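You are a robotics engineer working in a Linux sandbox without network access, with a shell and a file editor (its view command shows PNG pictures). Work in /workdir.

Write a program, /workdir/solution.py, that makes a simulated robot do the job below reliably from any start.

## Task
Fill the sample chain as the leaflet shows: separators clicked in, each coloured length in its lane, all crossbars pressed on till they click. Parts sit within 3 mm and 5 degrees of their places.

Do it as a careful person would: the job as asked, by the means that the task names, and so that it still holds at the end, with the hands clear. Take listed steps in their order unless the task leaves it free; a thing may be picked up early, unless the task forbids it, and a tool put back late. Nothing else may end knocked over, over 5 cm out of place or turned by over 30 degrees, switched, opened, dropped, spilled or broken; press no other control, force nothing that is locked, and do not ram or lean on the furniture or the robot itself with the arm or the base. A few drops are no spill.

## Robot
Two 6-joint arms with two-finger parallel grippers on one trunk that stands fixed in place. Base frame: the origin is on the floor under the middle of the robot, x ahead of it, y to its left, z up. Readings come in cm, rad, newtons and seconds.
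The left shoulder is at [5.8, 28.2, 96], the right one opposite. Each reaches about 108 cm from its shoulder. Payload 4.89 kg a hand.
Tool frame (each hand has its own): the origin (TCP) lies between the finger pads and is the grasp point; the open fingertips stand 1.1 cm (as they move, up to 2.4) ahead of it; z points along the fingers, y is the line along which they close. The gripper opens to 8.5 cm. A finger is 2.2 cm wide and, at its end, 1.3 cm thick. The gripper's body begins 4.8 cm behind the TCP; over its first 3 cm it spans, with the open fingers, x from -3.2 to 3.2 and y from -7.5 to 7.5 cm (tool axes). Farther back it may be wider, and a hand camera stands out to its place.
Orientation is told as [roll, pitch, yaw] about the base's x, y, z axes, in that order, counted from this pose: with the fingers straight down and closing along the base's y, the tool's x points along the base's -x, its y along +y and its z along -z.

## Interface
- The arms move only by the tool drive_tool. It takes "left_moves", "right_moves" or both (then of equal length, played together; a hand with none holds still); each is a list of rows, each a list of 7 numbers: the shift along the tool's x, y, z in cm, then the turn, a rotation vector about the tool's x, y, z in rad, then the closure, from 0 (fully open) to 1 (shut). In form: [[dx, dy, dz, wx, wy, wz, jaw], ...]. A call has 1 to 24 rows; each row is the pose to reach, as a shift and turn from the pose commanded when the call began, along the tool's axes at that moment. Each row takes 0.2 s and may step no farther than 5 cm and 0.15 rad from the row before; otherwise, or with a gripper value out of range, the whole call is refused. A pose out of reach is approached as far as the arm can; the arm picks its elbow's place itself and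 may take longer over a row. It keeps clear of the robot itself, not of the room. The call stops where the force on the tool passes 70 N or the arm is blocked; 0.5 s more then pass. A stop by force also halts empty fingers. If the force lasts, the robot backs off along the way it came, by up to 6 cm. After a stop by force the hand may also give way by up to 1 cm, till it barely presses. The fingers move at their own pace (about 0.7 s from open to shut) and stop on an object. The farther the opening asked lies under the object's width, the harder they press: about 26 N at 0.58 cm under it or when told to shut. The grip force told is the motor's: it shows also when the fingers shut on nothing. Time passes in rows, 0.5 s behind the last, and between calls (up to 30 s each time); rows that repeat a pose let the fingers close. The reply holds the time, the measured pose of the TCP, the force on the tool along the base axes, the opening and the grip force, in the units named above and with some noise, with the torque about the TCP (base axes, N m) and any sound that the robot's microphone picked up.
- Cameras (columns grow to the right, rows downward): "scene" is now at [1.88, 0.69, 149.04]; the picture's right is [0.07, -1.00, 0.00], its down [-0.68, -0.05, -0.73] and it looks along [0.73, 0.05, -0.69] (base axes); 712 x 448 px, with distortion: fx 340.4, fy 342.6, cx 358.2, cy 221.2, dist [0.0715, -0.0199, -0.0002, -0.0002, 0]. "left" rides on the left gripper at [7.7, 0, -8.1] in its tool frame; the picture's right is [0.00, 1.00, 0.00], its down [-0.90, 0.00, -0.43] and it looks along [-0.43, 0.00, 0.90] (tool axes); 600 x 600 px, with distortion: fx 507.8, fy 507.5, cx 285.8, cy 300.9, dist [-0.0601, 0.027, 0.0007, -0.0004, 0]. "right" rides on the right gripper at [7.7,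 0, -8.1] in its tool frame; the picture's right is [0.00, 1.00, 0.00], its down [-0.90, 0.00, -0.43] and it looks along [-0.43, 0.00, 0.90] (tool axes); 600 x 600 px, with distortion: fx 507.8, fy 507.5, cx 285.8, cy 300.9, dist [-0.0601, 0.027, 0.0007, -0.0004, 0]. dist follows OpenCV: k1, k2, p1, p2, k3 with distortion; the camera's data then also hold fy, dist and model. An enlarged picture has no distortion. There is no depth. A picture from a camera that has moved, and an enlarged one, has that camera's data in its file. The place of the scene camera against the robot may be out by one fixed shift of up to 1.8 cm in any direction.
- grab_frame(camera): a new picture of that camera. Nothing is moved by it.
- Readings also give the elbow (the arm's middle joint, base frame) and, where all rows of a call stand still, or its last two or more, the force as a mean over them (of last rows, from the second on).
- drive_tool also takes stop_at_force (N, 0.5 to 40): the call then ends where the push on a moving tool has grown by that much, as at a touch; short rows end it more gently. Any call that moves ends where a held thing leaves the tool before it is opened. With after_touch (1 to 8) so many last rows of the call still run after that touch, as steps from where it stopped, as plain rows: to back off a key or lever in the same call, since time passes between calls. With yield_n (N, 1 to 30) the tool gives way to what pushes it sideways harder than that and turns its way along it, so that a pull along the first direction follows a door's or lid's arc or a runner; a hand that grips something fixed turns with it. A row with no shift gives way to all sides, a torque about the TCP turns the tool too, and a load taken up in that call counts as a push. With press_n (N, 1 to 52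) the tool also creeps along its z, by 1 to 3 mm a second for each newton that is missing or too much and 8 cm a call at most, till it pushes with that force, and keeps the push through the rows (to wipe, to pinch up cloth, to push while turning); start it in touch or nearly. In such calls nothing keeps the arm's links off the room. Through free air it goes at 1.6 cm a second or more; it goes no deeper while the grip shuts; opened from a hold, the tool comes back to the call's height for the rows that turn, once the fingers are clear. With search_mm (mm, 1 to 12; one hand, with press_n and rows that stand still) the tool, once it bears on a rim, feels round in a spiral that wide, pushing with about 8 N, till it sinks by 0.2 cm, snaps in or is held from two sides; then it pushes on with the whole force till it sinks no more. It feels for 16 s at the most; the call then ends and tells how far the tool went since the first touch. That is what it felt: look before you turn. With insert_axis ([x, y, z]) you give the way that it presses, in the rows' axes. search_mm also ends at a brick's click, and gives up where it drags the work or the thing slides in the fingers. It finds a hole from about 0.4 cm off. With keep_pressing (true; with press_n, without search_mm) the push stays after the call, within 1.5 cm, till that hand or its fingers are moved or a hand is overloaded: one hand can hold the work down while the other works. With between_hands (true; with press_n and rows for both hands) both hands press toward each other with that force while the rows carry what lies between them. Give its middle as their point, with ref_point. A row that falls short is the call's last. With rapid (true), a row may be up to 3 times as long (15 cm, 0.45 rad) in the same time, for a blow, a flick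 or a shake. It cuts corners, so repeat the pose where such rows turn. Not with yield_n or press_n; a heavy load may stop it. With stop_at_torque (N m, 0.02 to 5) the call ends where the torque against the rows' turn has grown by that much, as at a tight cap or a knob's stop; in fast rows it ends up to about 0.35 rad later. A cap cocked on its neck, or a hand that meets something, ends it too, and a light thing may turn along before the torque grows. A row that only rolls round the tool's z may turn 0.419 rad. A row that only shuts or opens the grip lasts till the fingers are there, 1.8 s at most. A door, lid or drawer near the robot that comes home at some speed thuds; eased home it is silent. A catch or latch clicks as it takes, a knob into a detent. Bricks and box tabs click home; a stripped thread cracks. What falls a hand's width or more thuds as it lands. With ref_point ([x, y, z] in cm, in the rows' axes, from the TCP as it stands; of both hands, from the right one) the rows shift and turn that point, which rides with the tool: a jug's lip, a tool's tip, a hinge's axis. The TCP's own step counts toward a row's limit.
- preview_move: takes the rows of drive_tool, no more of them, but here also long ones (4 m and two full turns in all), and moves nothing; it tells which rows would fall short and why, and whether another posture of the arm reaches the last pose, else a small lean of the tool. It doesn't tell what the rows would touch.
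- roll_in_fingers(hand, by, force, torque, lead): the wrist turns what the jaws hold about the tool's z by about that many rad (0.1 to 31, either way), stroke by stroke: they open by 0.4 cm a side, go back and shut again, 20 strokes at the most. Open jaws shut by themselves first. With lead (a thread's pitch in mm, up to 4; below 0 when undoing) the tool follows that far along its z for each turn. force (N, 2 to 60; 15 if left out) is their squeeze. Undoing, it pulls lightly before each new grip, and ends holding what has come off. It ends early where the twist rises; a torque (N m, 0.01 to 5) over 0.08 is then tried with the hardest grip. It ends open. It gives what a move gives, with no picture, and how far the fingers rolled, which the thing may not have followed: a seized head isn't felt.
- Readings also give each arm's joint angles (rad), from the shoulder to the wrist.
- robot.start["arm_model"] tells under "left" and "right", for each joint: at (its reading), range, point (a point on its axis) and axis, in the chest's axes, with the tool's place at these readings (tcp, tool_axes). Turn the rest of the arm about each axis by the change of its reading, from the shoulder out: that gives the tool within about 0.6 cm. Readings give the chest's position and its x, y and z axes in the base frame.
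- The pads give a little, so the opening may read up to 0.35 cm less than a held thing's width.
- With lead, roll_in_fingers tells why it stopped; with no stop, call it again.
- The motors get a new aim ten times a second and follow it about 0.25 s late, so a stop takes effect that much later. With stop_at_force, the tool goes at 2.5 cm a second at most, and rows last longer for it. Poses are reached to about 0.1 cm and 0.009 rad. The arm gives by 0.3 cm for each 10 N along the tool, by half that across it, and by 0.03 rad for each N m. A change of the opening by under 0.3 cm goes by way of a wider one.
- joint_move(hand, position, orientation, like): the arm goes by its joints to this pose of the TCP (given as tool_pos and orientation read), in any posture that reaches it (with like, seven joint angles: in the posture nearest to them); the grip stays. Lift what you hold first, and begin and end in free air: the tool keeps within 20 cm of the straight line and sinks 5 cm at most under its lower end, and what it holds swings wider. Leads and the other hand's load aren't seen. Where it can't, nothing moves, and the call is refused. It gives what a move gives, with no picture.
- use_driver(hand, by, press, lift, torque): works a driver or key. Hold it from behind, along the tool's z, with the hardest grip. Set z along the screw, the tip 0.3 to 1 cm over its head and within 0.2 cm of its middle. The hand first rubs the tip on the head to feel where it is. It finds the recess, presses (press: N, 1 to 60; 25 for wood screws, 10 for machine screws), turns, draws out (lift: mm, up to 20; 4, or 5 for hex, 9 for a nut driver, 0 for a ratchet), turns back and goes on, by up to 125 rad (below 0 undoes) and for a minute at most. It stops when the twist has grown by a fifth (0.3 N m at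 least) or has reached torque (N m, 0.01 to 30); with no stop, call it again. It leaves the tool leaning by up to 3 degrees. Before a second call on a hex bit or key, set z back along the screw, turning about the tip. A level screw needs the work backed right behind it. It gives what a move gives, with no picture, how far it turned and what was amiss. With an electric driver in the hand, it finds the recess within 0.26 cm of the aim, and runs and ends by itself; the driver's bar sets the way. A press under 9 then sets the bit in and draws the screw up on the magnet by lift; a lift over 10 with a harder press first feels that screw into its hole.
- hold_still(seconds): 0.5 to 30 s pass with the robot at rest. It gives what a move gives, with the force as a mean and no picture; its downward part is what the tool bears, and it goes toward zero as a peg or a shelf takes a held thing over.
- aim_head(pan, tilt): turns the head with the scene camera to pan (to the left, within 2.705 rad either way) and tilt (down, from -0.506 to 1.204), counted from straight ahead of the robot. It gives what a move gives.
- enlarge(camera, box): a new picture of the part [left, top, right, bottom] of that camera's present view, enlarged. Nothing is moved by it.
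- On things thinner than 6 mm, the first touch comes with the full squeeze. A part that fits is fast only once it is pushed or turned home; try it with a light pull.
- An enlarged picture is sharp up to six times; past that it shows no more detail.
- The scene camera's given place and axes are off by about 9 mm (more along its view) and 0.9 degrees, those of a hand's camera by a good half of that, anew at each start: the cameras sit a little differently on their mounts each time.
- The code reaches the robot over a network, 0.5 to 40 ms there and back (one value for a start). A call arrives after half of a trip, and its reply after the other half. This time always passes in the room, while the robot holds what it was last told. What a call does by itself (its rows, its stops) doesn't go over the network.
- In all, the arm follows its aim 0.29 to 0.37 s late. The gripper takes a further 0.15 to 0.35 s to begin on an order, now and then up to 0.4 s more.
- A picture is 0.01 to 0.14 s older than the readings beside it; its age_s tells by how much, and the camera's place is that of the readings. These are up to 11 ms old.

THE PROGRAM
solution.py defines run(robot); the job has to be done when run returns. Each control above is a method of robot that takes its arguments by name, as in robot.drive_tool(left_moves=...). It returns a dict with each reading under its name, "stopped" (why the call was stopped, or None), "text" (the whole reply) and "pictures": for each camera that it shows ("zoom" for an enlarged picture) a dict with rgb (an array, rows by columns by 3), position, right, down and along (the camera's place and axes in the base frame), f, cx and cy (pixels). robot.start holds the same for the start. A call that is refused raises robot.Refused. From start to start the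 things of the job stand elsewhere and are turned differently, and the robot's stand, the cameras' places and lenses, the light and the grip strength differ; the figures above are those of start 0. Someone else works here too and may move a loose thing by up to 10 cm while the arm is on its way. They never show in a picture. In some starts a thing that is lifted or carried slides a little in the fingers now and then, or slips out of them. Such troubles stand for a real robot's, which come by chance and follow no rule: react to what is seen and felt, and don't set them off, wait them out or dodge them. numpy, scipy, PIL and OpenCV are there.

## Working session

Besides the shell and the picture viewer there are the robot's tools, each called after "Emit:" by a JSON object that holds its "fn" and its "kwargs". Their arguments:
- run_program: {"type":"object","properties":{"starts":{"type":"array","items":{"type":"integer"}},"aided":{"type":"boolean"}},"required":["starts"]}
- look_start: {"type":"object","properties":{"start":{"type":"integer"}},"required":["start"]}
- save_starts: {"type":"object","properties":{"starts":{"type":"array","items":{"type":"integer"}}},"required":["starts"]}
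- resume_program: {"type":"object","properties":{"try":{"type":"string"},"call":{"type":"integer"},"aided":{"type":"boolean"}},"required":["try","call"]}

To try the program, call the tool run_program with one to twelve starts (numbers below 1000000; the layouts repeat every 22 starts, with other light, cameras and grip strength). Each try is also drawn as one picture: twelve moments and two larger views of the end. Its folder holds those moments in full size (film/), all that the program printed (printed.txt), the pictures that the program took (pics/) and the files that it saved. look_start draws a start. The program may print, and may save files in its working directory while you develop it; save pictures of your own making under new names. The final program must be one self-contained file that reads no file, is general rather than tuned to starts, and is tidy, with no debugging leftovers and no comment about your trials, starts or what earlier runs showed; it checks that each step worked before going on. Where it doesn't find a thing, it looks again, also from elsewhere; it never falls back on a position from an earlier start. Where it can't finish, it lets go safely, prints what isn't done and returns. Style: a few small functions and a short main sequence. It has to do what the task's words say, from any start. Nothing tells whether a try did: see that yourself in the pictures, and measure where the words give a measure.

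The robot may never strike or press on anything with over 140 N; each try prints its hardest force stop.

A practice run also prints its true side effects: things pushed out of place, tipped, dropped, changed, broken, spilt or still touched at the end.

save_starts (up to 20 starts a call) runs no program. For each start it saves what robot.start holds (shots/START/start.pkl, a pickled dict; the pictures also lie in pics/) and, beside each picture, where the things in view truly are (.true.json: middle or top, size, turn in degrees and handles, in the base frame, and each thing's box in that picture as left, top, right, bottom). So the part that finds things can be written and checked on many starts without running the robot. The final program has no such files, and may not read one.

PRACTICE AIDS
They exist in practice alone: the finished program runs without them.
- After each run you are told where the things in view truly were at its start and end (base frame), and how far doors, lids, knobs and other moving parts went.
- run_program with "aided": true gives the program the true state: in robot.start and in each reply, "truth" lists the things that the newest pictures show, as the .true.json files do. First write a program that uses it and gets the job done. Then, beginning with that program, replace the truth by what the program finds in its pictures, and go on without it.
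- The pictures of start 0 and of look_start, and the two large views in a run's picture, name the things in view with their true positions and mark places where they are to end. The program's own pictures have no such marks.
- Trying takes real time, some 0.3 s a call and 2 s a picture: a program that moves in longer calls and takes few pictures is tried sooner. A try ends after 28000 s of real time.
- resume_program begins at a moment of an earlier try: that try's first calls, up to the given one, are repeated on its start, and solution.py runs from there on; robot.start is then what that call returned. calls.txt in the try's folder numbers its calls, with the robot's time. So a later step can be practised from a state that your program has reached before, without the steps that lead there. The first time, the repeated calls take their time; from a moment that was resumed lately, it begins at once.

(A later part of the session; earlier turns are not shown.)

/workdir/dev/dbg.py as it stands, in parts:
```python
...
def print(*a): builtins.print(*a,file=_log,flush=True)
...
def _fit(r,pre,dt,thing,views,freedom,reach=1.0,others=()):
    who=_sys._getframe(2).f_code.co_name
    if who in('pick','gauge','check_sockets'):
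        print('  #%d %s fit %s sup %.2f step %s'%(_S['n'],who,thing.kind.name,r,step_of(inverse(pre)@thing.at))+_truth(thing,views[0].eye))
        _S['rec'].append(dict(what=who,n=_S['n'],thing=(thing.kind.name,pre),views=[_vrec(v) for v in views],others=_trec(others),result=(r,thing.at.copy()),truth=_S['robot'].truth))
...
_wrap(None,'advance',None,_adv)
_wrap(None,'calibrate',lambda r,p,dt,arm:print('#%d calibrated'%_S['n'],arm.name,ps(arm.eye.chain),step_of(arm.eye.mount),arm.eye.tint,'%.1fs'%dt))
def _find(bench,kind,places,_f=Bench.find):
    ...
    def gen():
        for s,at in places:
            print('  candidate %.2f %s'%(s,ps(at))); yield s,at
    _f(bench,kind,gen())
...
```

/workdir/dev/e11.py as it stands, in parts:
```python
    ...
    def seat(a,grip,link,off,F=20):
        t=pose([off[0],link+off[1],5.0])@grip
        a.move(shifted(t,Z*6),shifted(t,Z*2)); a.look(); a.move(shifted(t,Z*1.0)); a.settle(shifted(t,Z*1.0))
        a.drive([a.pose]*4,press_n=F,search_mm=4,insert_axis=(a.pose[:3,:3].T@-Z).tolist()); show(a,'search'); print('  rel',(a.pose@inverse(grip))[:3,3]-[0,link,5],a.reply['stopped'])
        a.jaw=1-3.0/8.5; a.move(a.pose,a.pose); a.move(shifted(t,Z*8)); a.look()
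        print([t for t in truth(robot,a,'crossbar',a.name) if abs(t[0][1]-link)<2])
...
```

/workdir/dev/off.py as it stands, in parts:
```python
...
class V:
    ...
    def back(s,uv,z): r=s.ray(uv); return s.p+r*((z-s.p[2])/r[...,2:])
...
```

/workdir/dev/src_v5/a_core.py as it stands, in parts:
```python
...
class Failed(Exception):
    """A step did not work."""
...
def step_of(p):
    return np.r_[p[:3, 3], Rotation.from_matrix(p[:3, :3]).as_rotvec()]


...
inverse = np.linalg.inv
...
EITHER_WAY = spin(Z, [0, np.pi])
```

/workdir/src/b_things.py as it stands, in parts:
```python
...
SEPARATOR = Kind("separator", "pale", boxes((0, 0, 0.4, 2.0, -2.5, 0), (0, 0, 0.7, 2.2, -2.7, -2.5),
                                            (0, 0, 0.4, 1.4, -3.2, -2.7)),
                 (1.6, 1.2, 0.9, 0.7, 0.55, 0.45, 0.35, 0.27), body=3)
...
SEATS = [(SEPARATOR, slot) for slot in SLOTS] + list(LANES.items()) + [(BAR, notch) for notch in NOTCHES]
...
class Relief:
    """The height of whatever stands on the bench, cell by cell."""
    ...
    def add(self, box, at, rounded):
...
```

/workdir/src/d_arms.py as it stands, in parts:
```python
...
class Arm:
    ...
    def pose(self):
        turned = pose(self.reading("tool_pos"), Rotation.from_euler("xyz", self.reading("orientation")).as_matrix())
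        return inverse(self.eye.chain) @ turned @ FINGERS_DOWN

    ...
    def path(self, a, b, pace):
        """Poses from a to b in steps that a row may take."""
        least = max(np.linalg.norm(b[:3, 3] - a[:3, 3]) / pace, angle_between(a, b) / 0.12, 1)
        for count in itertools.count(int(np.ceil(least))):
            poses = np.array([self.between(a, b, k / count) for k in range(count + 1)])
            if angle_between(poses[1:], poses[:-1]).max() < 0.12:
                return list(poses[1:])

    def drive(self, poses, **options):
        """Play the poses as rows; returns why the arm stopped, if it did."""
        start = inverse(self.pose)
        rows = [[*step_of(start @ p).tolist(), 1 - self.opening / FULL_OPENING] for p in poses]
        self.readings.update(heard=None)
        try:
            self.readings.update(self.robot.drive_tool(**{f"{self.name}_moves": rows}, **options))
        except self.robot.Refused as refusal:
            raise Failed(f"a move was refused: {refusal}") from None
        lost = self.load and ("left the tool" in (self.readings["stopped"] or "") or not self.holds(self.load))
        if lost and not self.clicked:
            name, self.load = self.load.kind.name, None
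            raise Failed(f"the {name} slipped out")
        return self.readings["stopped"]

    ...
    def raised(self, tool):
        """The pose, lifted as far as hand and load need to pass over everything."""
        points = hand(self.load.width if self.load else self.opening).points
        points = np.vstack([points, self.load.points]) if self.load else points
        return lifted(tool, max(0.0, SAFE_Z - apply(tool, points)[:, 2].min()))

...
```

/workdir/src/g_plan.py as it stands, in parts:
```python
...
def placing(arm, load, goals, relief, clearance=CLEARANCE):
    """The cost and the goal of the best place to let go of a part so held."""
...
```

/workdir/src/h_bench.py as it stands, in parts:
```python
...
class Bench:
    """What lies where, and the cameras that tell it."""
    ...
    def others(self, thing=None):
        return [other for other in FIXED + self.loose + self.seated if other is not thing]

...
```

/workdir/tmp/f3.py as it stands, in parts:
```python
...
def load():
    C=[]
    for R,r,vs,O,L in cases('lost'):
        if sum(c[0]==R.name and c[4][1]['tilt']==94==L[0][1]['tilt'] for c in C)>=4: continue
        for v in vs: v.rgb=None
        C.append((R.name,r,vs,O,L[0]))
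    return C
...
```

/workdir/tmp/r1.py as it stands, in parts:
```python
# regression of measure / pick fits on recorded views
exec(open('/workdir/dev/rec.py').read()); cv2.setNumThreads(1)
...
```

```bash
cd /workdir; grep -h "grip w" runs/018_start*/log.txt | awk '{print int($4*10+.5)/10}' | sort -n | uniq -c | tr '\n' ' '; cat > dev/e17.py <<'EOF'

# ---- experiment: a forced drop on the way to every slot; the program recovers by itself
RNG=np.random.default_rng(); DROPPED=set(); _click=click_in; _S['maxfail']=22
def click_in(bench,arm,seat):
    if arm.load.kind is SEPARATOR and id(seat) not in DROPPED:
        DROPPED.add(id(seat)); _,goal=placing(arm,arm.load,seat@EITHER_WAY,Relief(bench.others()),-0.2)
        if goal is not None:
            tool=goal@inverse(arm.load.at); start=arm.raised(arm.pose); way=[start]+[arm.raised(p) for p in arm.path(start,arm.raised(tool),3.6)]; n=len(way); way+=way[-1:]*3
            j=int(RNG.integers(max(0,n-7) if RNG.random()<.6 else 0,n)); back=inverse(arm.pose); arm.load=None; arm.opening=3.0
            arm.readings.update(arm.robot.drive_tool(**{arm.name+'_moves':[[*step_of(back@p).tolist(),1.0 if i<j else 0.65] for i,p in enumerate(way[:j+3][:24])]}))
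            raise Failed('forced drop row %d of %d at %s'%(j,n,arm.pose[:3,3]))
    return _click(bench,arm,seat)
SEATS[:]=SEATS[:6]+SEATS[6:]
_empty=Bench.empty_seats
Bench.empty_seats=lambda self:[s for s in _empty(self) if s[0] is SEPARATOR]
EOF
python3 dev/mk.py dev/e17.py
```

```text
      2 0       1 0.4       1 0.7       1 0.8       2 1.1       9 1.2       1 1.3       4 1.4       1 1.5       6 1.6     105 2       2 2.1       2 2.2       2 3.2 1587 lines
```

Emit:
{"fn": "run_program", "kwargs": {"starts": [1,3,6,7,8,12,13,14,15,16], "aided": true}}

```text
start 1: the program ran to its end; ended at 1668 s after 779 calls; force stops 0; side effects: none; picture: runs/021_start1/film.png
truly, at the start (base frame, cm): orange servo cable sample middle [90.5, -1.3, 76.2], turned -104.0 degrees; blue air hose sample middle [97.5, -3.1, 76.0], turned -104.0 degrees; grey control cable sample middle [94.0, -2.2, 76.1], turned -104.0 degrees; green encoder cable sample middle [87.0, -0.5, 76.0], turned -104.0 degrees; separator middle [81.5, 26.4, 76.3], turned -63.0 degrees; separator middle [84.0, 21.4, 76.3], turned -63.0 degrees; separator middle [85.5, 28.4, 76.3], turned -63.0 degrees; separator middle [88.0, 23.4, 76.3], turned -63.0 degrees; separator middle [89.5, 30.5, 76.3], turned -63.0 degrees; separator middle [92.0, 25.4, 76.3], turned -63.0 degrees; crossbar middle [78.7, -32.5, 75.7], turned -34.0 degrees; crossbar middle [84.7, -37.1, 75.7], turned 166.0 degrees; crossbar middle [64.2, -33.8, 74.6], turned -1.0 degrees; crossbar middle [95.3, -42.0, 75.7], turned 162.0 degrees; crossbar middle [95.0, -25.0, 74.6], turned -61.0 degrees; crossbar stand middle [86.1, -37.4, 74.9], turned -98.0 degrees
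truly, at the end (base frame, cm): orange servo cable sample middle [90.5, -1.3, 76.2], turned -104.0 degrees; blue air hose sample middle [97.5, -3.1, 76.0], turned -104.0 degrees; grey control cable sample middle [94.0, -2.2, 76.1], turned -104.0 degrees; green encoder cable sample middle [87.0, -0.5, 76.0], turned -104.0 degrees; separator middle [73.5, 0.6, 76.7], turned -90.0 degrees; separator middle [76.1, 0.6, 76.7], turned -90.0 degrees; separator middle [76.1, -10.6, 76.7], turned -90.0 degrees; separator middle [73.5, -10.6, 76.7], turned -90.0 degrees; separator middle [70.9, 0.6, 76.7], turned -90.0 degrees; separator middle [70.9, -10.6, 76.7], turned -90.0 degrees; crossbar middle [78.7, -32.5, 75.7], turned -34.0 degrees; crossbar middle [84.7, -37.1, 75.7], turned 166.0 degrees; crossbar middle [64.2, -33.8, 74.6], turned -1.0 degrees; crossbar middle [95.3, -42.0, 75.7], turned 162.0 degrees; crossbar middle [95.0, -25.0, 74.6], turned -61.0 degrees
seated 6 calls 779 retries ['the separator slipped out.', 'the separator slipped out.', 'the separator slipped out.', 'the separator slipped out.']

start 3: the program ran to its end; ended at 1746 s after 812 calls; force stops 0; side effects: none; picture: runs/021_start3/film.png
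truly, at the start (base frame, cm): orange servo cable sample middle [96.5, 15.6, 76.2], turned -99.0 degrees; blue air hose sample middle [103.6, 14.5, 76.0], turned -99.0 degrees; grey control cable sample middle [100.1, 15.1, 76.1], turned -99.0 degrees; green encoder cable sample middle [93.0, 16.1, 76.0], turned -99.0 degrees; separator middle [71.5, 40.6, 76.3], turned -99.0 degrees; separator middle [70.6, 35.1, 76.3], turned -99.0 degrees; separator middle [76.0, 39.8, 76.3], turned -99.0 degrees; separator middle [75.0, 34.3, 76.3], turned -99.0 degrees; separator middle [80.4, 39.1, 76.3], turned -99.0 degrees; separator middle [79.5, 33.6, 76.3], turned -99.0 degrees; crossbar middle [74.2, -14.7, 74.8], turned -101.0 degrees; crossbar middle [69.9, -37.3, 74.6], turned -153.0 degrees; crossbar middle [81.0, -35.9, 75.2], turned 155.0 degrees; crossbar middle [88.6, -21.0, 75.4], turned 155.0 degrees; crossbar middle [105.8, -10.5, 74.6], turned 3.0 degrees; separator stand middle [75.5, 37.1, 74.6], turned -99.0 degrees
truly, at the end (base frame, cm): orange servo cable sample middle [96.5, 15.6, 76.2], turned -99.0 degrees; blue air hose sample middle [103.6, 14.5, 76.0], turned -99.0 degrees; grey control cable sample middle [100.1, 15.1, 76.1], turned -99.0 degrees; green encoder cable sample middle [93.0, 16.1, 76.0], turned -99.0 degrees; separator middle [78.5, 10.6, 76.7], turned 90.0 degrees; separator middle [77.0, 7.9, 75.3], turned -90.0 degrees; separator middle [75.9, -0.6, 76.7], turned -89.0 degrees; separator middle [81.1, -0.6, 76.7], turned -90.0 degrees; separator middle [78.5, -0.6, 76.7], turned -90.0 degrees; separator middle [81.1, 10.6, 76.7], turned 90.0 degrees; crossbar middle [74.2, -14.7, 74.8], turned -101.0 degrees; crossbar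 middle [69.9, -37.3, 74.6], turned -153.0 degrees; crossbar middle [81.0, -35.9, 75.2], turned 155.0 degrees; crossbar middle [88.6, -21.0, 75.4], turned 155.0 degrees; crossbar middle [105.8, -10.5, 74.6], turned 3.0 degrees
seated 5 calls 812 retries ['the fingers missed the separator.', 'the fingers missed the separator.', 'the fingers missed the separator.', 'the fingers missed the separator.']

start 6: the program ran to its end; ended at 2751 s after 1137 calls; force stops 0; side effects: none; picture: runs/021_start6/film.png
truly, at the start (base frame, cm): orange servo cable sample middle [95.4, -12.1, 76.2], turned -86.0 degrees; blue air hose sample middle [102.6, -11.6, 76.0], turned -86.0 degrees; grey control cable sample middle [99.0, -11.8, 76.1], turned -86.0 degrees; green encoder cable sample middle [91.8, -12.3, 76.0], turned -86.0 degrees; separator middle [78.7, 17.9, 76.3], turned -72.0 degrees; separator middle [80.4, 12.6, 76.3], turned -72.0 degrees; separator middle [83.0, 19.3, 76.3], turned -72.0 degrees; separator middle [84.7, 13.9, 76.3], turned -72.0 degrees; separator middle [87.3, 20.6, 76.3], turned -72.0 degrees; separator middle [89.0, 15.3, 76.3], turned -72.0 degrees; crossbar middle [77.9, -45.8, 75.7], turned 175.0 degrees; crossbar middle [83.4, -38.5, 75.7], turned 179.0 degrees; crossbar middle [79.8, -22.8, 75.6], turned 0.0 degrees; crossbar middle [72.2, -30.4, 75.2], turned 133.0 degrees; crossbar middle [103.7, -43.6, 74.6], turned 19.0 degrees; crossbar stand middle [85.6, -41.8, 74.9], turned -89.0 degrees
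truly, at the end (base frame, cm): orange servo cable sample middle [95.4, -12.1, 76.2], turned -86.0 degrees; blue air hose sample middle [102.6, -11.6, 76.0], turned -86.0 degrees; grey control cable sample middle [99.0, -11.8, 76.1], turned -86.0 degrees; green encoder cable sample middle [91.8, -12.3, 76.0], turned -86.0 degrees; separator middle [81.1, -15.6, 76.7], turned -90.0 degrees; separator middle [75.9, -4.4, 76.7], turned 91.0 degrees; separator middle [75.9, -15.6, 76.7], turned -90.0 degrees; separator middle [81.1, -4.4, 76.7], turned -90.0 degrees; separator middle [78.5, -15.6, 76.7], turned -90.0 degrees; separator middle [78.5, -4.4, 76.7], turned 90.0 degrees; crossbar middle [77.9, -45.8, 75.7], turned 175.0 degrees; crossbar middle [83.4, -38.5, 75.7], turned 179.0 degrees; crossbar middle [75.6, 25.9, 74.6], turned -90.0 degrees; crossbar middle [73.5, -32.1, 74.6], turned 90.0 degrees; crossbar middle [103.7, -43.6, 74.6], turned 19.0 degrees
seated 6 calls 1137 retries ['the fingers missed the separator.', 'the separator slipped out.', 'the separator slipped out.', 'the separator slipped out.', 'the separator slipped out.', 'the separator slipped out.']

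start 7: the program ran to its end; ended at 1620 s after 788 calls; force stops 0; side effects: none; picture: runs/021_start7/film.png
truly, at the start (base frame, cm): orange servo cable sample middle [92.8, 13.6, 76.2], turned -91.0 degrees; blue air hose sample middle [100.0, 13.5, 76.0], turned -91.0 degrees; grey control cable sample middle [96.4, 13.6, 76.1], turned -91.0 degrees; green encoder cable sample middle [89.2, 13.7, 76.0], turned -91.0 degrees; separator middle [69.8, 48.4, 76.3], turned -56.0 degrees; separator middle [73.0, 43.8, 76.3], turned -56.0 degrees; separator middle [73.5, 50.9, 76.3], turned -56.0 degrees; separator middle [76.7, 46.3, 76.3], turned -56.0 degrees; separator middle [77.3, 53.5, 76.3], turned -56.0 degrees; separator middle [80.4, 48.8, 76.3], turned -56.0 degrees; crossbar middle [95.8, -10.7, 74.6], turned -151.0 degrees; crossbar middle [61.5, -6.4, 74.6], turned -5.0 degrees; crossbar middle [81.9, -23.1, 75.7], turned 177.0 degrees; crossbar middle [74.4, -4.5, 75.2], turned -108.0 degrees; crossbar middle [102.3, -20.2, 74.6], turned -92.0 degrees; separator stand middle [75.1, 48.6, 74.6], turned -56.0 degrees
truly, at the end (base frame, cm): orange servo cable sample middle [92.8, 13.6, 76.2], turned -91.0 degrees; blue air hose sample middle [100.0, 13.5, 76.0], turned -91.0 degrees; grey control cable sample middle [96.4, 13.6, 76.1], turned -91.0 degrees; green encoder cable sample middle [89.2, 13.7, 76.0], turned -91.0 degrees; separator middle [70.9, 9.4, 76.7], turned -90.0 degrees; separator middle [73.5, 20.6, 76.7], turned 89.0 degrees; separator middle [73.5, 9.4, 76.7], turned -90.0 degrees; separator middle [76.1, 20.6, 76.7], turned -90.0 degrees; separator middle [76.1, 9.4, 76.7], turned -91.0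 degrees; separator middle [70.9, 20.6, 76.7], turned 90.0 degrees; crossbar middle [95.8, -10.7, 74.6], turned -151.0 degrees; crossbar middle [61.5, -6.4, 74.6], turned -5.0 degrees; crossbar middle [81.9, -23.1, 75.7], turned 177.0 degrees; crossbar middle [76.3, -6.9, 74.6], turned -90.0 degrees; crossbar middle [102.3, -20.2, 74.6], turned -92.0 degrees; separator stand middle [75.1, 48.7, 74.6], turned -55.0 degrees
seated 6 calls 788 retries ['the separator slipped out.', 'the separator slipped out.', 'the fingers missed the separator.', 'the fingers missed the separator.', 'the fingers missed the separator.', 'the fingers missed the separator.']

start 8: the program ran to its end; ended at 5646 s after 2335 calls; force stops 0; side effects: none; picture: runs/021_start8/film.png
truly, at the start (base frame, cm): orange servo cable sample middle [90.3, 1.5, 76.2], turned -104.0 degrees; blue air hose sample middle [97.3, -0.2, 76.0], turned -104.0 degrees; grey control cable sample middle [93.8, 0.6, 76.1], turned -104.0 degrees; green encoder cable sample middle [86.8, 2.3, 76.0], turned -104.0 degrees; separator middle [69.7, 37.4, 76.3], turned -103.0 degrees; separator middle [68.4, 31.9, 76.3], turned -103.0 degrees; separator middle [74.1, 36.4, 76.3], turned -103.0 degrees; separator middle [72.8, 30.9, 76.3], turned -103.0 degrees; separator middle [78.4, 35.4, 76.3], turned -103.0 degrees; separator middle [77.2, 29.9, 76.3], turned -103.0 degrees; crossbar middle [65.8, -24.8, 74.9], turned 91.0 degrees; crossbar middle [98.0, -25.8, 74.6], turned -126.0 degrees; crossbar middle [71.9, -30.1, 75.1], turned -102.0 degrees; crossbar middle [86.1, -41.7, 74.6], turned -113.0 degrees; crossbar middle [87.5, -29.9, 75.7], turned -1.0 degrees; separator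 stand middle [73.4, 33.6, 74.6], turned -103.0 degrees
truly, at the end (base frame, cm): orange servo cable sample middle [90.3, 1.5, 76.2], turned -104.0 degrees; blue air hose sample middle [97.3, -0.2, 76.0], turned -104.0 degrees; grey control cable sample middle [93.8, 0.6, 76.1], turned -104.0 degrees; green encoder cable sample middle [86.8, 2.3, 76.0], turned -104.0 degrees; separator middle [70.4, 22.1, 74.9], turned -55.0 degrees; separator middle [76.1, 5.6, 76.7], turned -90.0 degrees; separator middle [70.9, -5.6, 76.7], turned -90.0 degrees; separator middle [76.1, -5.6, 76.7], turned -90.0 degrees; separator middle [73.5, -5.6, 76.7], turned -90.0 degrees; separator middle [71.0, 21.9, 74.3], turned -89.0 degrees; crossbar middle [65.8, -24.8, 74.9], turned 91.0 degrees; crossbar middle [98.0, -25.8, 74.6], turned -126.0 degrees; crossbar middle [71.9, -30.1, 75.1], turned -102.0 degrees; crossbar middle [86.1, -41.7, 74.6], turned -113.0 degrees; crossbar middle [87.5, -29.9, 75.7], turned -1.0 degrees; crossbar stand middle [78.5, -29.7, 74.9], turned -91.0 degrees
567, in run
    try: globals().get('experiment',_run)(r)
         ~~~~~~~~~~~~~~~~~~~~~~~~~~~~~~~~^^^
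  File "solution.py", line 1464, in run
    fill(bench)
    ~~~~^^^^^^^
  File "solution.py", line 1446, in fill
    advance(bench)
    ~~~~~~~^^^^^^^
  File "solution.py", line 1505, in w
    pre=before(*a,**k) if before else None
        ~~~~~~^^^^^^^^
  File "solution.py", line 1545, in _adv
    if _time.time()-_T0>_S.get('maxreal',5400): raise RuntimeError('real time (dev)')
                                                ^^^^^^^^^^^^^^^^^^^^^^^^^^^^^^^^^^^^^
RuntimeError: real time (dev)

seated 4 calls 2335 retries ['the separator slipped out.', "something is in the hand's way.", 'the separator slipped out.', 'the separator slipped out.', 'no separator could be found or reached.', 'no separator could be found or reached.']

start 12: the program ran to its end; ended at 1337 s after 593 calls; force stops 0; side effects: none; picture: runs/021_start12/film.png
truly, at the start (base frame, cm): orange servo cable sample middle [89.2, -6.2, 76.2], turned -101.0 degrees; blue air hose sample middle [96.2, -7.6, 76.0], turned -101.0 degrees; grey control cable sample middle [92.7, -6.9, 76.1], turned -101.0 degrees; green encoder cable sample middle [85.6, -5.5, 76.0], turned -101.0 degrees; separator middle [73.3, 31.4, 76.3], turned -123.0 degrees; separator middle [70.2, 26.7, 76.3], turned -123.0 degrees; separator middle [77.0, 28.9, 76.3], turned -123.0 degrees; separator middle [74.0, 24.2, 76.3], turned -123.0 degrees; separator middle [80.8, 26.5, 76.3], turned -123.0 degrees; separator middle [77.7, 21.8, 76.3], turned -123.0 degrees; crossbar middle [68.5, -36.5, 75.7], turned 8.0 degrees; crossbar middle [74.4, -42.4, 75.6], turned -155.0 degrees; crossbar middle [70.6, -26.2, 74.6], turned 90.0 degrees; crossbar middle [83.6, -48.4, 74.6], turned 149.0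 degrees; crossbar middle [93.3, -37.7, 74.9], turned 51.0 degrees; crossbar stand middle [78.9, -37.5, 74.9], turned -81.0 degrees
truly, at the end (base frame, cm): orange servo cable sample middle [89.2, -6.2, 76.2], turned -101.0 degrees; blue air hose sample middle [96.2, -7.6, 76.0], turned -101.0 degrees; grey control cable sample middle [92.7, -6.9, 76.1], turned -101.0 degrees; green encoder cable sample middle [85.6, -5.5, 76.0], turned -101.0 degrees; separator middle [73.3, 31.4, 76.3], turned -123.0 degrees; separator middle [74.7, 3.5, 75.3], turned 90.0 degrees; separator middle [77.1, 29.0, 76.3], turned -123.0 degrees; separator middle [76.1, -10.6, 76.7], turned -90.0 degrees; separator middle [80.8, 26.5, 76.3], turned -123.0 degrees; separator middle [68.9, 17.0, 74.3], turned 89.0 degrees; crossbar middle [68.5, -36.5, 75.7], turned 8.0 degrees; crossbar middle [74.4, -42.4, 75.6], turned -155.0 degrees; crossbar middle [70.6, -26.2, 74.6], turned 90.0 degrees; crossbar middle [83.6, -48.4, 74.6], turned 149.0 degrees; crossbar middle [93.3, -37.7, 74.9], turned 51.0 degrees
seated 1 calls 593 retries ["something is in the hand's way.", "something is in the hand's way.", 'the separator slipped out.', 'the fingers missed the separator.', 'the fingers missed the separator.', 'the fingers missed the separator.']

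start 13: the program ran to its end; ended at 1561 s after 686 calls; force stops 0; side effects: none; picture: runs/021_start13/film.png
truly, at the start (base frame, cm): orange servo cable sample middle [96.0, 20.6, 76.2], turned -83.0 degrees; blue air hose sample middle [103.2, 21.4, 76.0], turned -83.0 degrees; grey control cable sample middle [99.6, 21.0, 76.1], turned -83.0 degrees; green encoder cable sample middle [92.4, 20.2, 76.0], turned -83.0 degrees; separator middle [73.8, 49.8, 76.3], turned -98.0 degrees; separator middle [73.0, 44.3, 76.3], turned -98.0 degrees; separator middle [78.2, 49.1, 76.3], turned -98.0 degrees; separator middle [77.4, 43.6, 76.3], turned -98.0 degrees; separator middle [82.7, 48.5, 76.3], turned -98.0 degrees; separator middle [81.9, 42.9, 76.3], turned -98.0 degrees; crossbar middle [99.1, -16.8, 75.7], turned 169.0 degrees; crossbar middle [71.8, -18.8, 74.6], turned 169.0 degrees; crossbar middle [73.4, -7.9, 74.9], turned 61.0 degrees; crossbar middle [86.8, -16.1, 75.7], turned -8.0 degrees; crossbar middle [100.4, -1.6, 74.6], turned -111.0 degrees; separator stand middle [77.8, 46.4, 74.6], turned -98.0 degrees
truly, at the end (base frame, cm): orange servo cable sample middle [96.0, 20.6, 76.2], turned -83.0 degrees; blue air hose sample middle [103.2, 21.4, 76.0], turned -83.0 degrees; grey control cable sample middle [99.6, 21.0, 76.1], turned -83.0 degrees; green encoder cable sample middle [92.4, 20.2, 76.0], turned -83.0 degrees; separator middle [75.9, 9.4, 76.7], turned -90.0 degrees; separator middle [81.1, 20.6, 76.7], turned 90.0 degrees; separator middle [75.9, 20.6, 76.7], turned 90.0 degrees; separator middle [81.1, 9.4, 76.7], turned -90.0 degrees; separator middle [78.5, 9.4, 76.7], turned -90.0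 degrees; separator middle [78.5, 20.6, 76.7], turned 90.0 degrees; crossbar middle [99.1, -16.8, 75.7], turned 169.0 degrees; crossbar middle [71.8, -18.8, 74.6], turned 169.0 degrees; crossbar middle [73.4, -7.9, 74.9], turned 61.0 degrees; crossbar middle [86.8, -16.1, 75.7], turned -8.0 degrees; crossbar middle [100.4, -1.6, 74.6], turned -111.0 degrees; separator stand middle [77.8, 46.4, 74.6], turned -98.0 degrees
seated 6 calls 686 retries ['the fingers missed the separator.']

start 14: the program ran to its end; ended at 3103 s after 1284 calls; force stops 0; side effects: none; picture: runs/021_start14/film.png
truly, at the start (base frame, cm): orange servo cable sample middle [94.2, 12.8, 76.2], turned -96.0 degrees; blue air hose sample middle [101.3, 12.0, 76.0], turned -96.0 degrees; grey control cable sample middle [97.7, 12.4, 76.1], turned -96.0 degrees; green encoder cable sample middle [90.6, 13.2, 76.0], turned -96.0 degrees; separator middle [80.0, 41.9, 76.3], turned -63.0 degrees; separator middle [82.5, 36.9, 76.3], turned -63.0 degrees; separator middle [84.0, 43.9, 76.3], turned -63.0 degrees; separator middle [86.5, 38.9, 76.3], turned -63.0 degrees; separator middle [88.0, 45.9, 76.3], turned -63.0 degrees; separator middle [90.5, 40.9, 76.3], turned -63.0 degrees; crossbar middle [67.6, -4.5, 74.6], turned -13.0 degrees; crossbar middle [84.9, -22.5, 75.7], turned 6.0 degrees; crossbar middle [74.5, -34.8, 74.6], turned 115.0 degrees; crossbar middle [76.5, -21.9, 75.7], turned -35.0 degrees; crossbar middle [100.2, -28.1, 74.9], turned -133.0 degrees; crossbar stand middle [84.6, -25.0, 74.9], turned -84.0 degrees
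truly, at the end (base frame, cm): orange servo cable sample middle [94.2, 12.8, 76.2], turned -96.0 degrees; blue air hose sample middle [101.3, 12.0, 76.0], turned -96.0 degrees; grey control cable sample middle [97.7, 12.4, 76.1], turned -96.0 degrees; green encoder cable sample middle [90.6, 13.2, 76.0], turned -96.0 degrees; separator middle [78.5, 4.4, 76.7], turned -89.0 degrees; separator middle [81.1, 15.6, 76.7], turned -91.0 degrees; separator middle [81.1, 4.4, 76.7], turned -90.0 degrees; separator middle [75.9, 4.4, 76.7], turned -90.0 degrees; separator middle [73.9, 32.1, 74.3], turned -91.0 degrees; separator middle [78.5, 15.6, 76.7], turned -90.0 degrees; crossbar middle [67.6, -4.5, 74.6], turned -13.0 degrees; crossbar middle [84.9, -22.5, 75.7], turned 6.0 degrees; crossbar middle [74.5, -34.8, 74.6], turned 115.0 degrees; crossbar middle [76.5, -21.9, 75.7], turned -35.0 degrees; crossbar middle [100.2, -28.1, 74.9], turned -133.0 degrees
seated 5 calls 1284 retries ['the fingers missed the separator.']

start 15: the program ran to its end; ended at 2521 s after 1046 calls; force stops 0; side effects: none; picture: runs/021_start15/film.png
truly, at the start (base frame, cm): orange servo cable sample middle [89.5, 6.9, 76.2], turned -88.0 degrees; blue air hose sample middle [96.7, 7.1, 76.0], turned -88.0 degrees; grey control cable sample middle [101.6, 17.2, 74.7], turned -91.0 degrees; green encoder cable sample middle [85.9, 6.8, 76.0], turned -88.0 degrees; separator middle [82.8, 38.8, 76.3], turned -121.0 degrees; separator middle [79.8, 34.0, 76.3], turned -121.0 degrees; separator middle [86.6, 36.4, 76.3], turned -121.0 degrees; separator middle [83.7, 31.7, 76.3], turned -121.0 degrees; separator middle [90.4, 34.1, 76.3], turned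 -121.0 degrees; separator middle [87.5, 29.3, 76.3], turned -121.0 degrees; crossbar middle [64.5, -21.3, 74.6], turned 39.0 degrees; crossbar middle [77.2, -14.8, 75.2], turned 124.0 degrees; crossbar middle [80.0, -25.0, 75.7], turned 0.0 degrees; crossbar middle [85.4, -34.6, 74.9], turned 3.0 degrees; crossbar middle [98.5, -19.8, 74.6], turned 145.0 degrees; crossbar stand middle [80.0, -25.0, 74.9], turned -90.0 degrees
truly, at the end (base frame, cm): orange servo cable sample middle [89.5, 6.9, 76.2], turned -88.0 degrees; blue air hose sample middle [96.7, 7.1, 76.0], turned -88.0 degrees; grey control cable sample middle [101.6, 17.2, 74.7], turned -91.0 degrees; green encoder cable sample middle [85.9, 6.8, 76.0], turned -88.0 degrees; separator middle [70.9, 10.6, 76.7], turned -90.0 degrees; separator middle [73.5, -0.6, 76.7], turned -90.0 degrees; separator middle [70.9, -0.6, 76.7], turned -91.0 degrees; separator middle [76.1, -0.6, 76.7], turned -90.0 degrees; separator middle [73.5, 10.6, 76.7], turned 90.0 degrees; separator middle [76.1, 10.6, 76.7], turned 90.0 degrees; crossbar middle [64.5, -21.3, 74.6], turned 39.0 degrees; crossbar middle [72.4, 27.1, 74.6], turned 91.0 degrees; crossbar middle [80.0, -25.0, 75.7], turned 0.0 degrees; crossbar middle [85.4, -34.6, 74.9], turned 3.0 degrees; crossbar middle [98.5, -19.8, 74.6], turned 145.0 degrees
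seated 6 calls 1046 retries ['the fingers missed the separator.', 'the separator slipped out.', 'the separator has been moved.', 'the separator has been moved.', 'the fingers missed the separator.']

start 16: the program ran to its end; ended at 1911 s after 798 calls; force stops 0; side effects: none; picture: runs/021_start16/film.png
truly, at the start (base frame, cm): orange servo cable sample middle [92.3, 4.1, 76.2], turned -95.0 degrees; blue air hose sample middle [99.5, 3.5, 76.0], turned -95.0 degrees; grey control cable sample middle [95.9, 3.8, 76.1], turned -95.0 degrees; green encoder cable sample middle [88.7, 4.5, 76.0], turned -95.0 degrees; separator middle [65.6, 35.3, 76.3], turned -82.0 degrees; separator middle [66.4, 29.8, 76.3], turned -82.0 degrees; separator middle [70.1, 36.0, 76.3], turned -82.0 degrees; separator middle [70.9, 30.4, 76.3], turned -82.0 degrees; separator middle [74.5, 36.6, 76.3], turned -82.0 degrees; separator middle [75.3, 31.1, 76.3], turned -82.0 degrees; crossbar middle [64.2, -35.8, 74.6], turned 16.0 degrees; crossbar middle [92.7, -28.3, 74.9], turned -179.0 degrees; crossbar middle [85.0, -41.6, 74.6], turned -97.0 degrees; crossbar middle [98.7, -33.7, 74.6], turned -20.0 degrees; crossbar middle [64.6, -22.4, 74.6], turned -148.0 degrees; separator stand middle [70.5, 33.2, 74.6], turned -82.0 degrees
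truly, at the end (base frame, cm): orange servo cable sample middle [92.3, 4.1, 76.2], turned -95.0 degrees; blue air hose sample middle [99.5, 3.5, 76.0], turned -95.0 degrees; grey control cable sample middle [95.9, 3.8, 76.1], turned -95.0 degrees; green encoder cable sample middle [88.7, 4.5, 76.0], turned -95.0 degrees; separator middle [73.5, -5.6, 76.7], turned -90.0 degrees; separator middle [78.5, 23.6, 74.3], turned -180.0 degrees; separator middle [86.2, -15.8, 74.3], turned -91.0 degrees; separator middle [76.1, -5.6, 76.7], turned -90.0 degrees; separator middle [70.9, -5.6, 76.7], turned -90.0 degrees; separator middle [72.9, 23.9, 74.3], turned -94.0 degrees; crossbar middle [64.2, -35.8, 74.6], turned 16.0 degrees; crossbar middle [92.7, -28.3, 74.9], turned -179.0 degrees; crossbar middle [85.0, -41.6, 74.6], turned -97.0 degrees; crossbar middle [98.7, -33.7, 74.6], turned -20.0 degrees; crossbar middle [64.6, -22.4, 74.6], turned -148.0 degrees
seated 3 calls 798 retries ['the separator slipped out.', 'the fingers missed the separator.', 'the separator slipped out.', "something is in the hand's way.", "something is in the hand's way.", "something is in the hand's way."]
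```

```bash
cd /workdir; cat > tmp/lg.py <<'EOF'
import sys,re
# lg.py run from to : condensed log
run=sys.argv[1]; lo=int(sys.argv[2]) if len(sys.argv)>2 else 0; hi=int(sys.argv[3]) if len(sys.argv)>3 else 1e9; n=0; out=[]
for l in open(f'/workdir/runs/{run}/log.txt'):
    m=re.match(r'\s*#(\d+)',l); n=int(m[1]) if m else n
    if not lo<=n<=hi: continue
    l=re.sub(r'\s+',' ',l.strip()).replace('separator','sep').replace('[ ','[').replace(' ]',']')
    if 'ADVANCE' in l or 'candidate' in l or ' find ' in l or 'let_go' in l or 'check_sockets' in l or 'calibrated' in l: continue
    if re.match(r'#\d+ t\d+ ',l):
        if 'press_n' in l: l='#%d press %s'%(n,'SNAP' if 'snap' in l else re.search(r'load (\[.*?\])',l)[1] if 'load [' in l else '')
        elif len(sys.argv)>4 or 'left the' in l: l=re.sub(r"\{.*?\}|stopped in row|the commanded.*|t\d+ ",'',l)[:110]
        else: continue
    if ' measure ' in l:
        l=re.sub(r' moved .*?s T:',' ',l); l=re.sub(r'yaw -?[\d.]+ tilt','t',l).replace('measure ','M')
        if float(re.search(r'sup ([\d.]+)',l)[1])<.3: l='#%d M-'%n
    if ' PICK ' in l: l=re.sub(r'from \(.*?\)|held \[.*?\]','',l).replace('yaw ','').replace(' xz 0.00 yz 0.00','').replace(' xz -0.00 yz 0.00','')
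    if ' pick fit ' in l: l='fit '+re.search(r'sup ([\d.]+)',l)[1]+' '+(re.search(r'T:err (\[.*?\])',l) or ['',''])[1]
    if ' grip' in l: l=re.sub(r'held.*','',l)
    if re.match(r'#\d+ (PICK|DRAG|M)|Trying|Stopped|Not in|The ',l) and l[-2:]!='M-': out.append('\n')
    out.append(l+' ')
print(''.join(out))
EOF
python3 tmp/lg.py 021_start3 560 812 | cut -c1-330; python3 tmp/lg.py 021_start12 190 600 | cut -c1-330
```

```text
#563 Ml sep sup 0.64 (-0.87 2.73 1.24 | yaw -142 xz -1.00 yz -0.06 zz -0.07) err [0.09 -0.05 0.05] t 94 
#563 DRAG left sep at (-1.00 2.80 3.85 | yaw 90 xz 0.00 yz -0.20 zz -0.98) by [1.21 0.07 -0.] 
#577 Ml sep sup 0.64 (-0.94 2.63 1.21 | yaw 157 xz -1.00 yz 0.02 zz -0.07) err [0.01 -0.06 0.02] t 94 
#577 DRAG left sep at (-2.02 2.69 4.29 | yaw 180 xz -0.34 yz 0.00 zz -0.94) by [1.28 0.13 0.] 
#590 Ml sep sup 0.63 (-0.48 2.75 1.19 | yaw -179 xz -1.00 yz -0.00 zz -0.07) err [0.07 -0.05 0.01] t 94 
#590 DRAG left sep at (-0.62 2.80 3.80 | yaw 90 xz 0.00 yz -0.20 zz -0.98) by [0.83 0.04 0.] 
#604 Ml sep sup 0.62 (-0.47 2.72 1.23 | yaw 158 xz -0.99 yz 0.04 zz -0.11) err [-0.01 -0.03 0.1] t 94 
#604 DRAG right sep at (-1.46 1.82 4.14 | yaw -150 xz 0.00 yz 0.00 zz -1.00) by [0.81 0.08 -0.] 
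#623 Ml sep sup 0.62 (-0.51 2.75 1.20 | yaw 171 xz -1.00 yz 0.01 zz -0.07) err [0.04 -0. 0.01] t 94 
#623 DRAG left sep at (-2.20 2.74 4.29 | yaw 180 xz -0.34 yz 0.00 zz -0.94) by [0.86 0.06 -0.] 
#636 Ml sep sup 0.60 (-0.22 2.83 1.19 | yaw -177 xz -1.00 yz -0.00 zz -0.06) err [0.03 -0.02 -0.01] t 94 
#636 DRAG left sep at (0.24 2.82 3.79 | yaw 90 xz 0.00 yz -0.20 zz -0.98) by [0.57 -0.03 0.] 
#650 Ml sep sup 0.61 (-0.02 2.80 1.22 | yaw 153 xz -1.00 yz 0.03 zz -0.07) err [0.03 -0.07 0.03] t 94 
#650 DRAG left sep at (0.44 2.78 3.82 | yaw 90 xz 0.00 yz -0.20 zz -0.98) by [0.37 -0. 0.] 
#664 Ml sep sup 0.62 (-0.06 2.79 1.20 | yaw 171 xz -1.00 yz 0.01 zz -0.07) err [-0.01 -0.05 0.02] t 94 
#664 DRAG left sep at (-2.26 2.80 4.06 | yaw 180 xz 0.00 yz 0.00 zz -1.00) by [0.41 -0.01 0.] 
#677 Ml sep sup 0.57 (0.29 2.66 1.19 | yaw -177 xz -1.00 yz -0.00 zz -0.08) err [0.04 0.02 0.02] t 94 
#677 PICK left sep cost 0.00 open 3.7 toolz [-0.1 0. -1.]  -> None bite 0.15  tooly [0.99 -0. -0.1] fit 0.93 [0.03 -0.07 0.02] #687 l  at [-1.18 2.69 3.68] load None F [1. 0.8 5.3] w 2.77 None  1 (left hand): the held thing left the tool #687 grip gently w 2.77 f 0 tool [-1.18 2.69 3.68]  
Trying again: the fingers missed the sep. 
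#703 Ml sep sup 0.64 (0.08 2.62 1.19 | yaw 177 xz -1.00 yz 0.00 zz -0.06) err [0.03 -0.05 -0.] t 94 
#703 DRAG left sep at (0.54 2.60 3.79 | yaw 90 xz 0.00 yz -0.20 zz -0.98) by [0.27 0.18 0.] 
#717 Ml sep sup 0.60 (0.13 2.70 1.20 | yaw 170 xz -1.00 yz 0.01 zz -0.07) err [-0.02 -0.04 0.02] t 94 
#717 PICK left sep cost 0.00 open 3.7 toolz [-0.1 0. -1.]  -> None bite 0.15  tooly [0.99 -0. -0.1] fit 0.93 [-0.02 -0.08 0.02] #727 grip gently w 2.67 f 3 tool [-1.18 2.75 3.73]  
Trying again: the fingers missed the sep. 
#742 Ml sep sup 0.61 (-0.06 2.63 1.19 | yaw -177 xz -1.00 yz -0.00 zz -0.06) err [-0.01 -0.01 -0.01] t 94 
#742 DRAG left sep at (-2.26 2.64 4.03 | yaw 180 xz 0.00 yz 0.00 zz -1.00) by [0.41 0.16 0.] 
#755 Ml sep sup 0.61 (0.34 2.89 1.21 | yaw -161 xz -1.00 yz -0.02 zz -0.06) err [-0.01 -0.06 0.01] t 94 
#755 PICK left sep cost 0.00 open 3.7 toolz [-0.1 0. -1.]  -> None bite 0.15  tooly [1. 0. -0.1] fit 0.94 [-0.03 -0.36 0.01] #765 grip gently w 2.80 f 1 tool [-1.08 2.46 3.71]  
Trying again: the fingers missed the sep. 
#781 Ml sep sup 0.65 (0.20 2.88 1.22 | yaw 152 xz -1.00 yz 0.03 zz -0.06) err [0.05 0.01 0.02] t 94 
#781 PICK left sep cost 0.00 open 3.7 toolz [-0.1 0. -1.]  -> None bite 0.15  tooly [0.99 0.01 -0.1] fit 0.95 [0.01 -0.04 0.02] #791 grip gently w 2.64 f 1 tool [-1.11 2.8 3.72]  
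Trying again: the fingers missed the sep. 
#807 Ml sep sup 0.63 (0.10 2.88 1.21 | yaw 174 xz -1.00 yz 0.01 zz -0.06) err [0.05 -0.09 -0.] t 94 
Stopped: the work gets no further. 
Not in place: sep. END #812 real 2127 cpu 300 rss 295 

#191 Ml sep sup 0.51 (4.08 14.74 1.86 | yaw 166 xz -0.01 yz 0.96 zz -0.27) err [-0.01 0.02 -0.1] t 107 
#191 DRAG left sep at (3.46 13.54 5.75 | yaw 180 xz 0.00 yz 0.00 zz -1.00) by [-1.8 -3.12 0.] 
#205 Ml sep sup 0.60 (1.80 13.05 1.76 | yaw -104 xz -1.00 yz 0.01 zz -0.08) err [-0.03 -0.06 -0.02] t 94 
#205 PICK left sep cost 1.77 open 4.6 toolz [-0.02 -0.07 -1.]  -> (-3.00 22.00 0.35 | 180 xz -1.00 yz 0.00 zz -0.00) bite 0.40  tooly [0.14 0.99 -0.08] fit 0.97 [0.06 -0.08 -0.02] #213 grip w 3.24 f 35 tool [1.71 11.63 4.04]  #214 put_down 
#219 PICK left sep cost 0.05 open 3.6 toolz [-0. 0. -1.]  -> (2.60 -5.60 4.30 | 180 zz 1.00) bite 1.60  tooly [0.55 0.84 0.] fit 0.80 [0.03 0.04 0.] #227 grip w 2.01 f 35 tool [0.51 29.33 4.68]  #234 press SNAP 
#236 PICK left sep cost 0.02 open 3.6 toolz [-0. 0. -1.]  -> (0.00 -5.60 4.30 | 180 zz 1.00) bite 1.60  tooly [0.55 0.84 0.] fit 0.67 [0.09 -0.06 0.] #241 grip w 2.01 f 35 tool [-3.21 31.78 4.7]  
Trying again: forced drop row 5 of 12 at [-1.1 8.04 10.56]. 
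#264 Ml sep sup 0.64 (-3.18 8.48 1.28 | yaw 51 xz -1.00 yz -0.04 zz -0.04) err [0.1 0.02 0.04] t 94 
#264 DRAG right sep at (-1.59 8.66 4.08 | yaw -150 xz 0.00 yz 0.00 zz -1.00) by [2.84 -0.26 0.] 
#279 Mr sep sup 0.64 (-2.13 8.53 1.20 | yaw 11 xz -1.00 yz -0.01 zz -0.06) err [-0.09 0.08 -0.] t 94 
#279 DRAG right sep at (-0.34 8.68 4.27 | yaw -150 xz -0.34 yz 0.00 zz -0.94) by [1.78 -0.18 0.] 
#292 Mr sep sup 0.63 (-0.56 8.35 1.23 | yaw -1 xz -1.00 yz 0.00 zz -0.05) err [-0.02 0.05 0.] t 94 
#292 PICK right sep cost 0.00 open 3.7 toolz [0.1 0. -1.]  -> None bite 0.15  tooly [-1. -0. -0.1] fit 0.81 [-0.06 0.34 0.] 
Trying again: something is in the hand's way. 
#318 Ml sep sup 0.64 (-0.51 8.34 1.21 | yaw -7 xz -1.00 yz 0.01 zz -0.05) err [0.08 0.01 -0.] t 94 
#318 PICK right sep cost 0.00 open 3.7 toolz [0.1 0. -1.]  -> None bite 0.15  tooly [-1. -0. -0.1] fit 0.84 [0.05 0.32 -0.] 
Trying again: something is in the hand's way. 
#346 Ml sep sup 0.65 (-0.51 8.33 1.20 | yaw -11 xz -1.00 yz 0.01 zz -0.06) err [0.08 0. -0.] t 94 
#346 PICK right sep cost 0.00 open 3.7 toolz [0.1 0. -1.]  -> None bite 0.15  tooly [-1. -0. -0.1] fit 0.86 [-0.03 0.36 -0.] #357 grip gently w 3.13 f 4 tool [0.83 8.72 3.76]  
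Trying again: the sep slipped out. 
#377 Ml sep sup 0.64 (-0.42 8.35 1.22 | yaw -3 xz -1.00 yz 0.00 zz -0.05) err [0.07 0.02 -0.] t 94 
#377 PICK right sep cost 0.00 open 3.7 toolz [0.1 0. -1.]  -> None bite 0.15  tooly [-1. 0. -0.1] fit 0.77 [-0.06 0.32 -0.] #389 grip gently w 2.67 f 2 tool [0.91 8.63 3.87]  
Trying again: the fingers missed the sep. 
#409 Ml sep sup 0.64 (-0.12 8.42 1.22 | yaw -11 xz -1.00 yz 0.01 zz -0.05) err [0.07 -0.04 0.] t 94 
#409 DRAG left sep at (2.08 8.39 4.04 | yaw 180 xz 0.00 yz 0.00 zz -1.00) by [-0.23 0.02 0.] 
#426 Mr sep sup 0.66 (-0.40 8.29 1.21 | yaw 3 xz -1.00 yz -0.00 zz -0.05) err [-0.07 -0.02 -0.01] t 94 
#426 PICK right sep cost 0.00 open 3.7 toolz [0.1 0. -1.]  -> None bite 0.15  tooly [-1. 0. -0.1] fit 0.80 [-0.05 0.26 -0.01] #435 grip gently w 2.67 f 2 tool [1. 8.7 3.89]  
Trying again: the fingers missed the sep. 
#455 Ml sep sup 0.64 (-0.16 8.36 1.24 | yaw -13 xz -1.00 yz 0.01 zz -0.04) err [0.03 0.01 0.01] t 94 
#455 PICK right sep cost 0.00 open 3.7 toolz [0.1 0. -1.]  -> None bite 0.15  tooly [-0.99 0.01 -0.1] fit 0.77 [-0.1 0.3 0.01] #467 grip gently w 2.78 f 2 tool [1.09 8.67 3.85]  
Trying again: the fingers missed the sep. 
#486 Ml sep sup 0.63 (0.03 8.34 1.22 | yaw -15 xz -1.00 yz 0.01 zz -0.05) err [0.02 -0.01 0.01] t 94 
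#486 DRAG left sep at (2.23 8.32 4.05 | yaw 180 xz 0.00 yz 0.00 zz -1.00) by [-0.38 0.08 0.] 
#503 Mr sep sup 0.65 (-0.50 8.54 1.21 | yaw 9 xz -1.00 yz -0.01 zz -0.05) err [-0.07 0.02 0.] t 94 
#503 PICK right sep cost 0.00 open 3.7 toolz [0.1 0. -1.]  -> None bite 0.15  tooly [-0.99 0.01 -0.1] fit 0.81 [-0.05 0.11 0.] 
Trying again: something is in the hand's way. 
#529 Ml sep sup 0.63 (-0.40 8.52 1.27 | yaw -54 xz -1.00 yz 0.07 zz -0.06) err [0.09 -0.03 0.06] t 94 
#529 PICK right sep cost 0.00 open 3.7 toolz [0.1 0. -1.]  -> None bite 0.15  tooly [-0.99 0.01 -0.1] fit 0.90 [-0.05 0.09 0.06] 
Trying again: something is in the hand's way. 
#557 Ml sep sup 0.63 (-0.42 8.56 1.26 | yaw 13 xz -1.00 yz -0.01 zz -0.04) err [0.07 0.01 0.02] t 94 
#557 PICK right sep cost 0.00 open 3.7 toolz [0.1 0. -1.]  -> None bite 0.15  tooly [-0.99 0. -0.1] fit 0.84 [-0.01 0.1 0.02] #568 grip gently w 3.14 f 4 tool [0.9 8.46 3.73]  
Trying again: the sep slipped out. 
#588 Ml sep sup 0.62 (-0.33 8.50 1.24 | yaw -26 xz -1.00 yz 0.02 zz -0.05) err [0.06 -0.04 0.02] t 94 
Stopped: the work gets no further. 
Not in place: sep, sep, sep, sep, sep. END #593 real 1457 cpu 187 rss 281 
```

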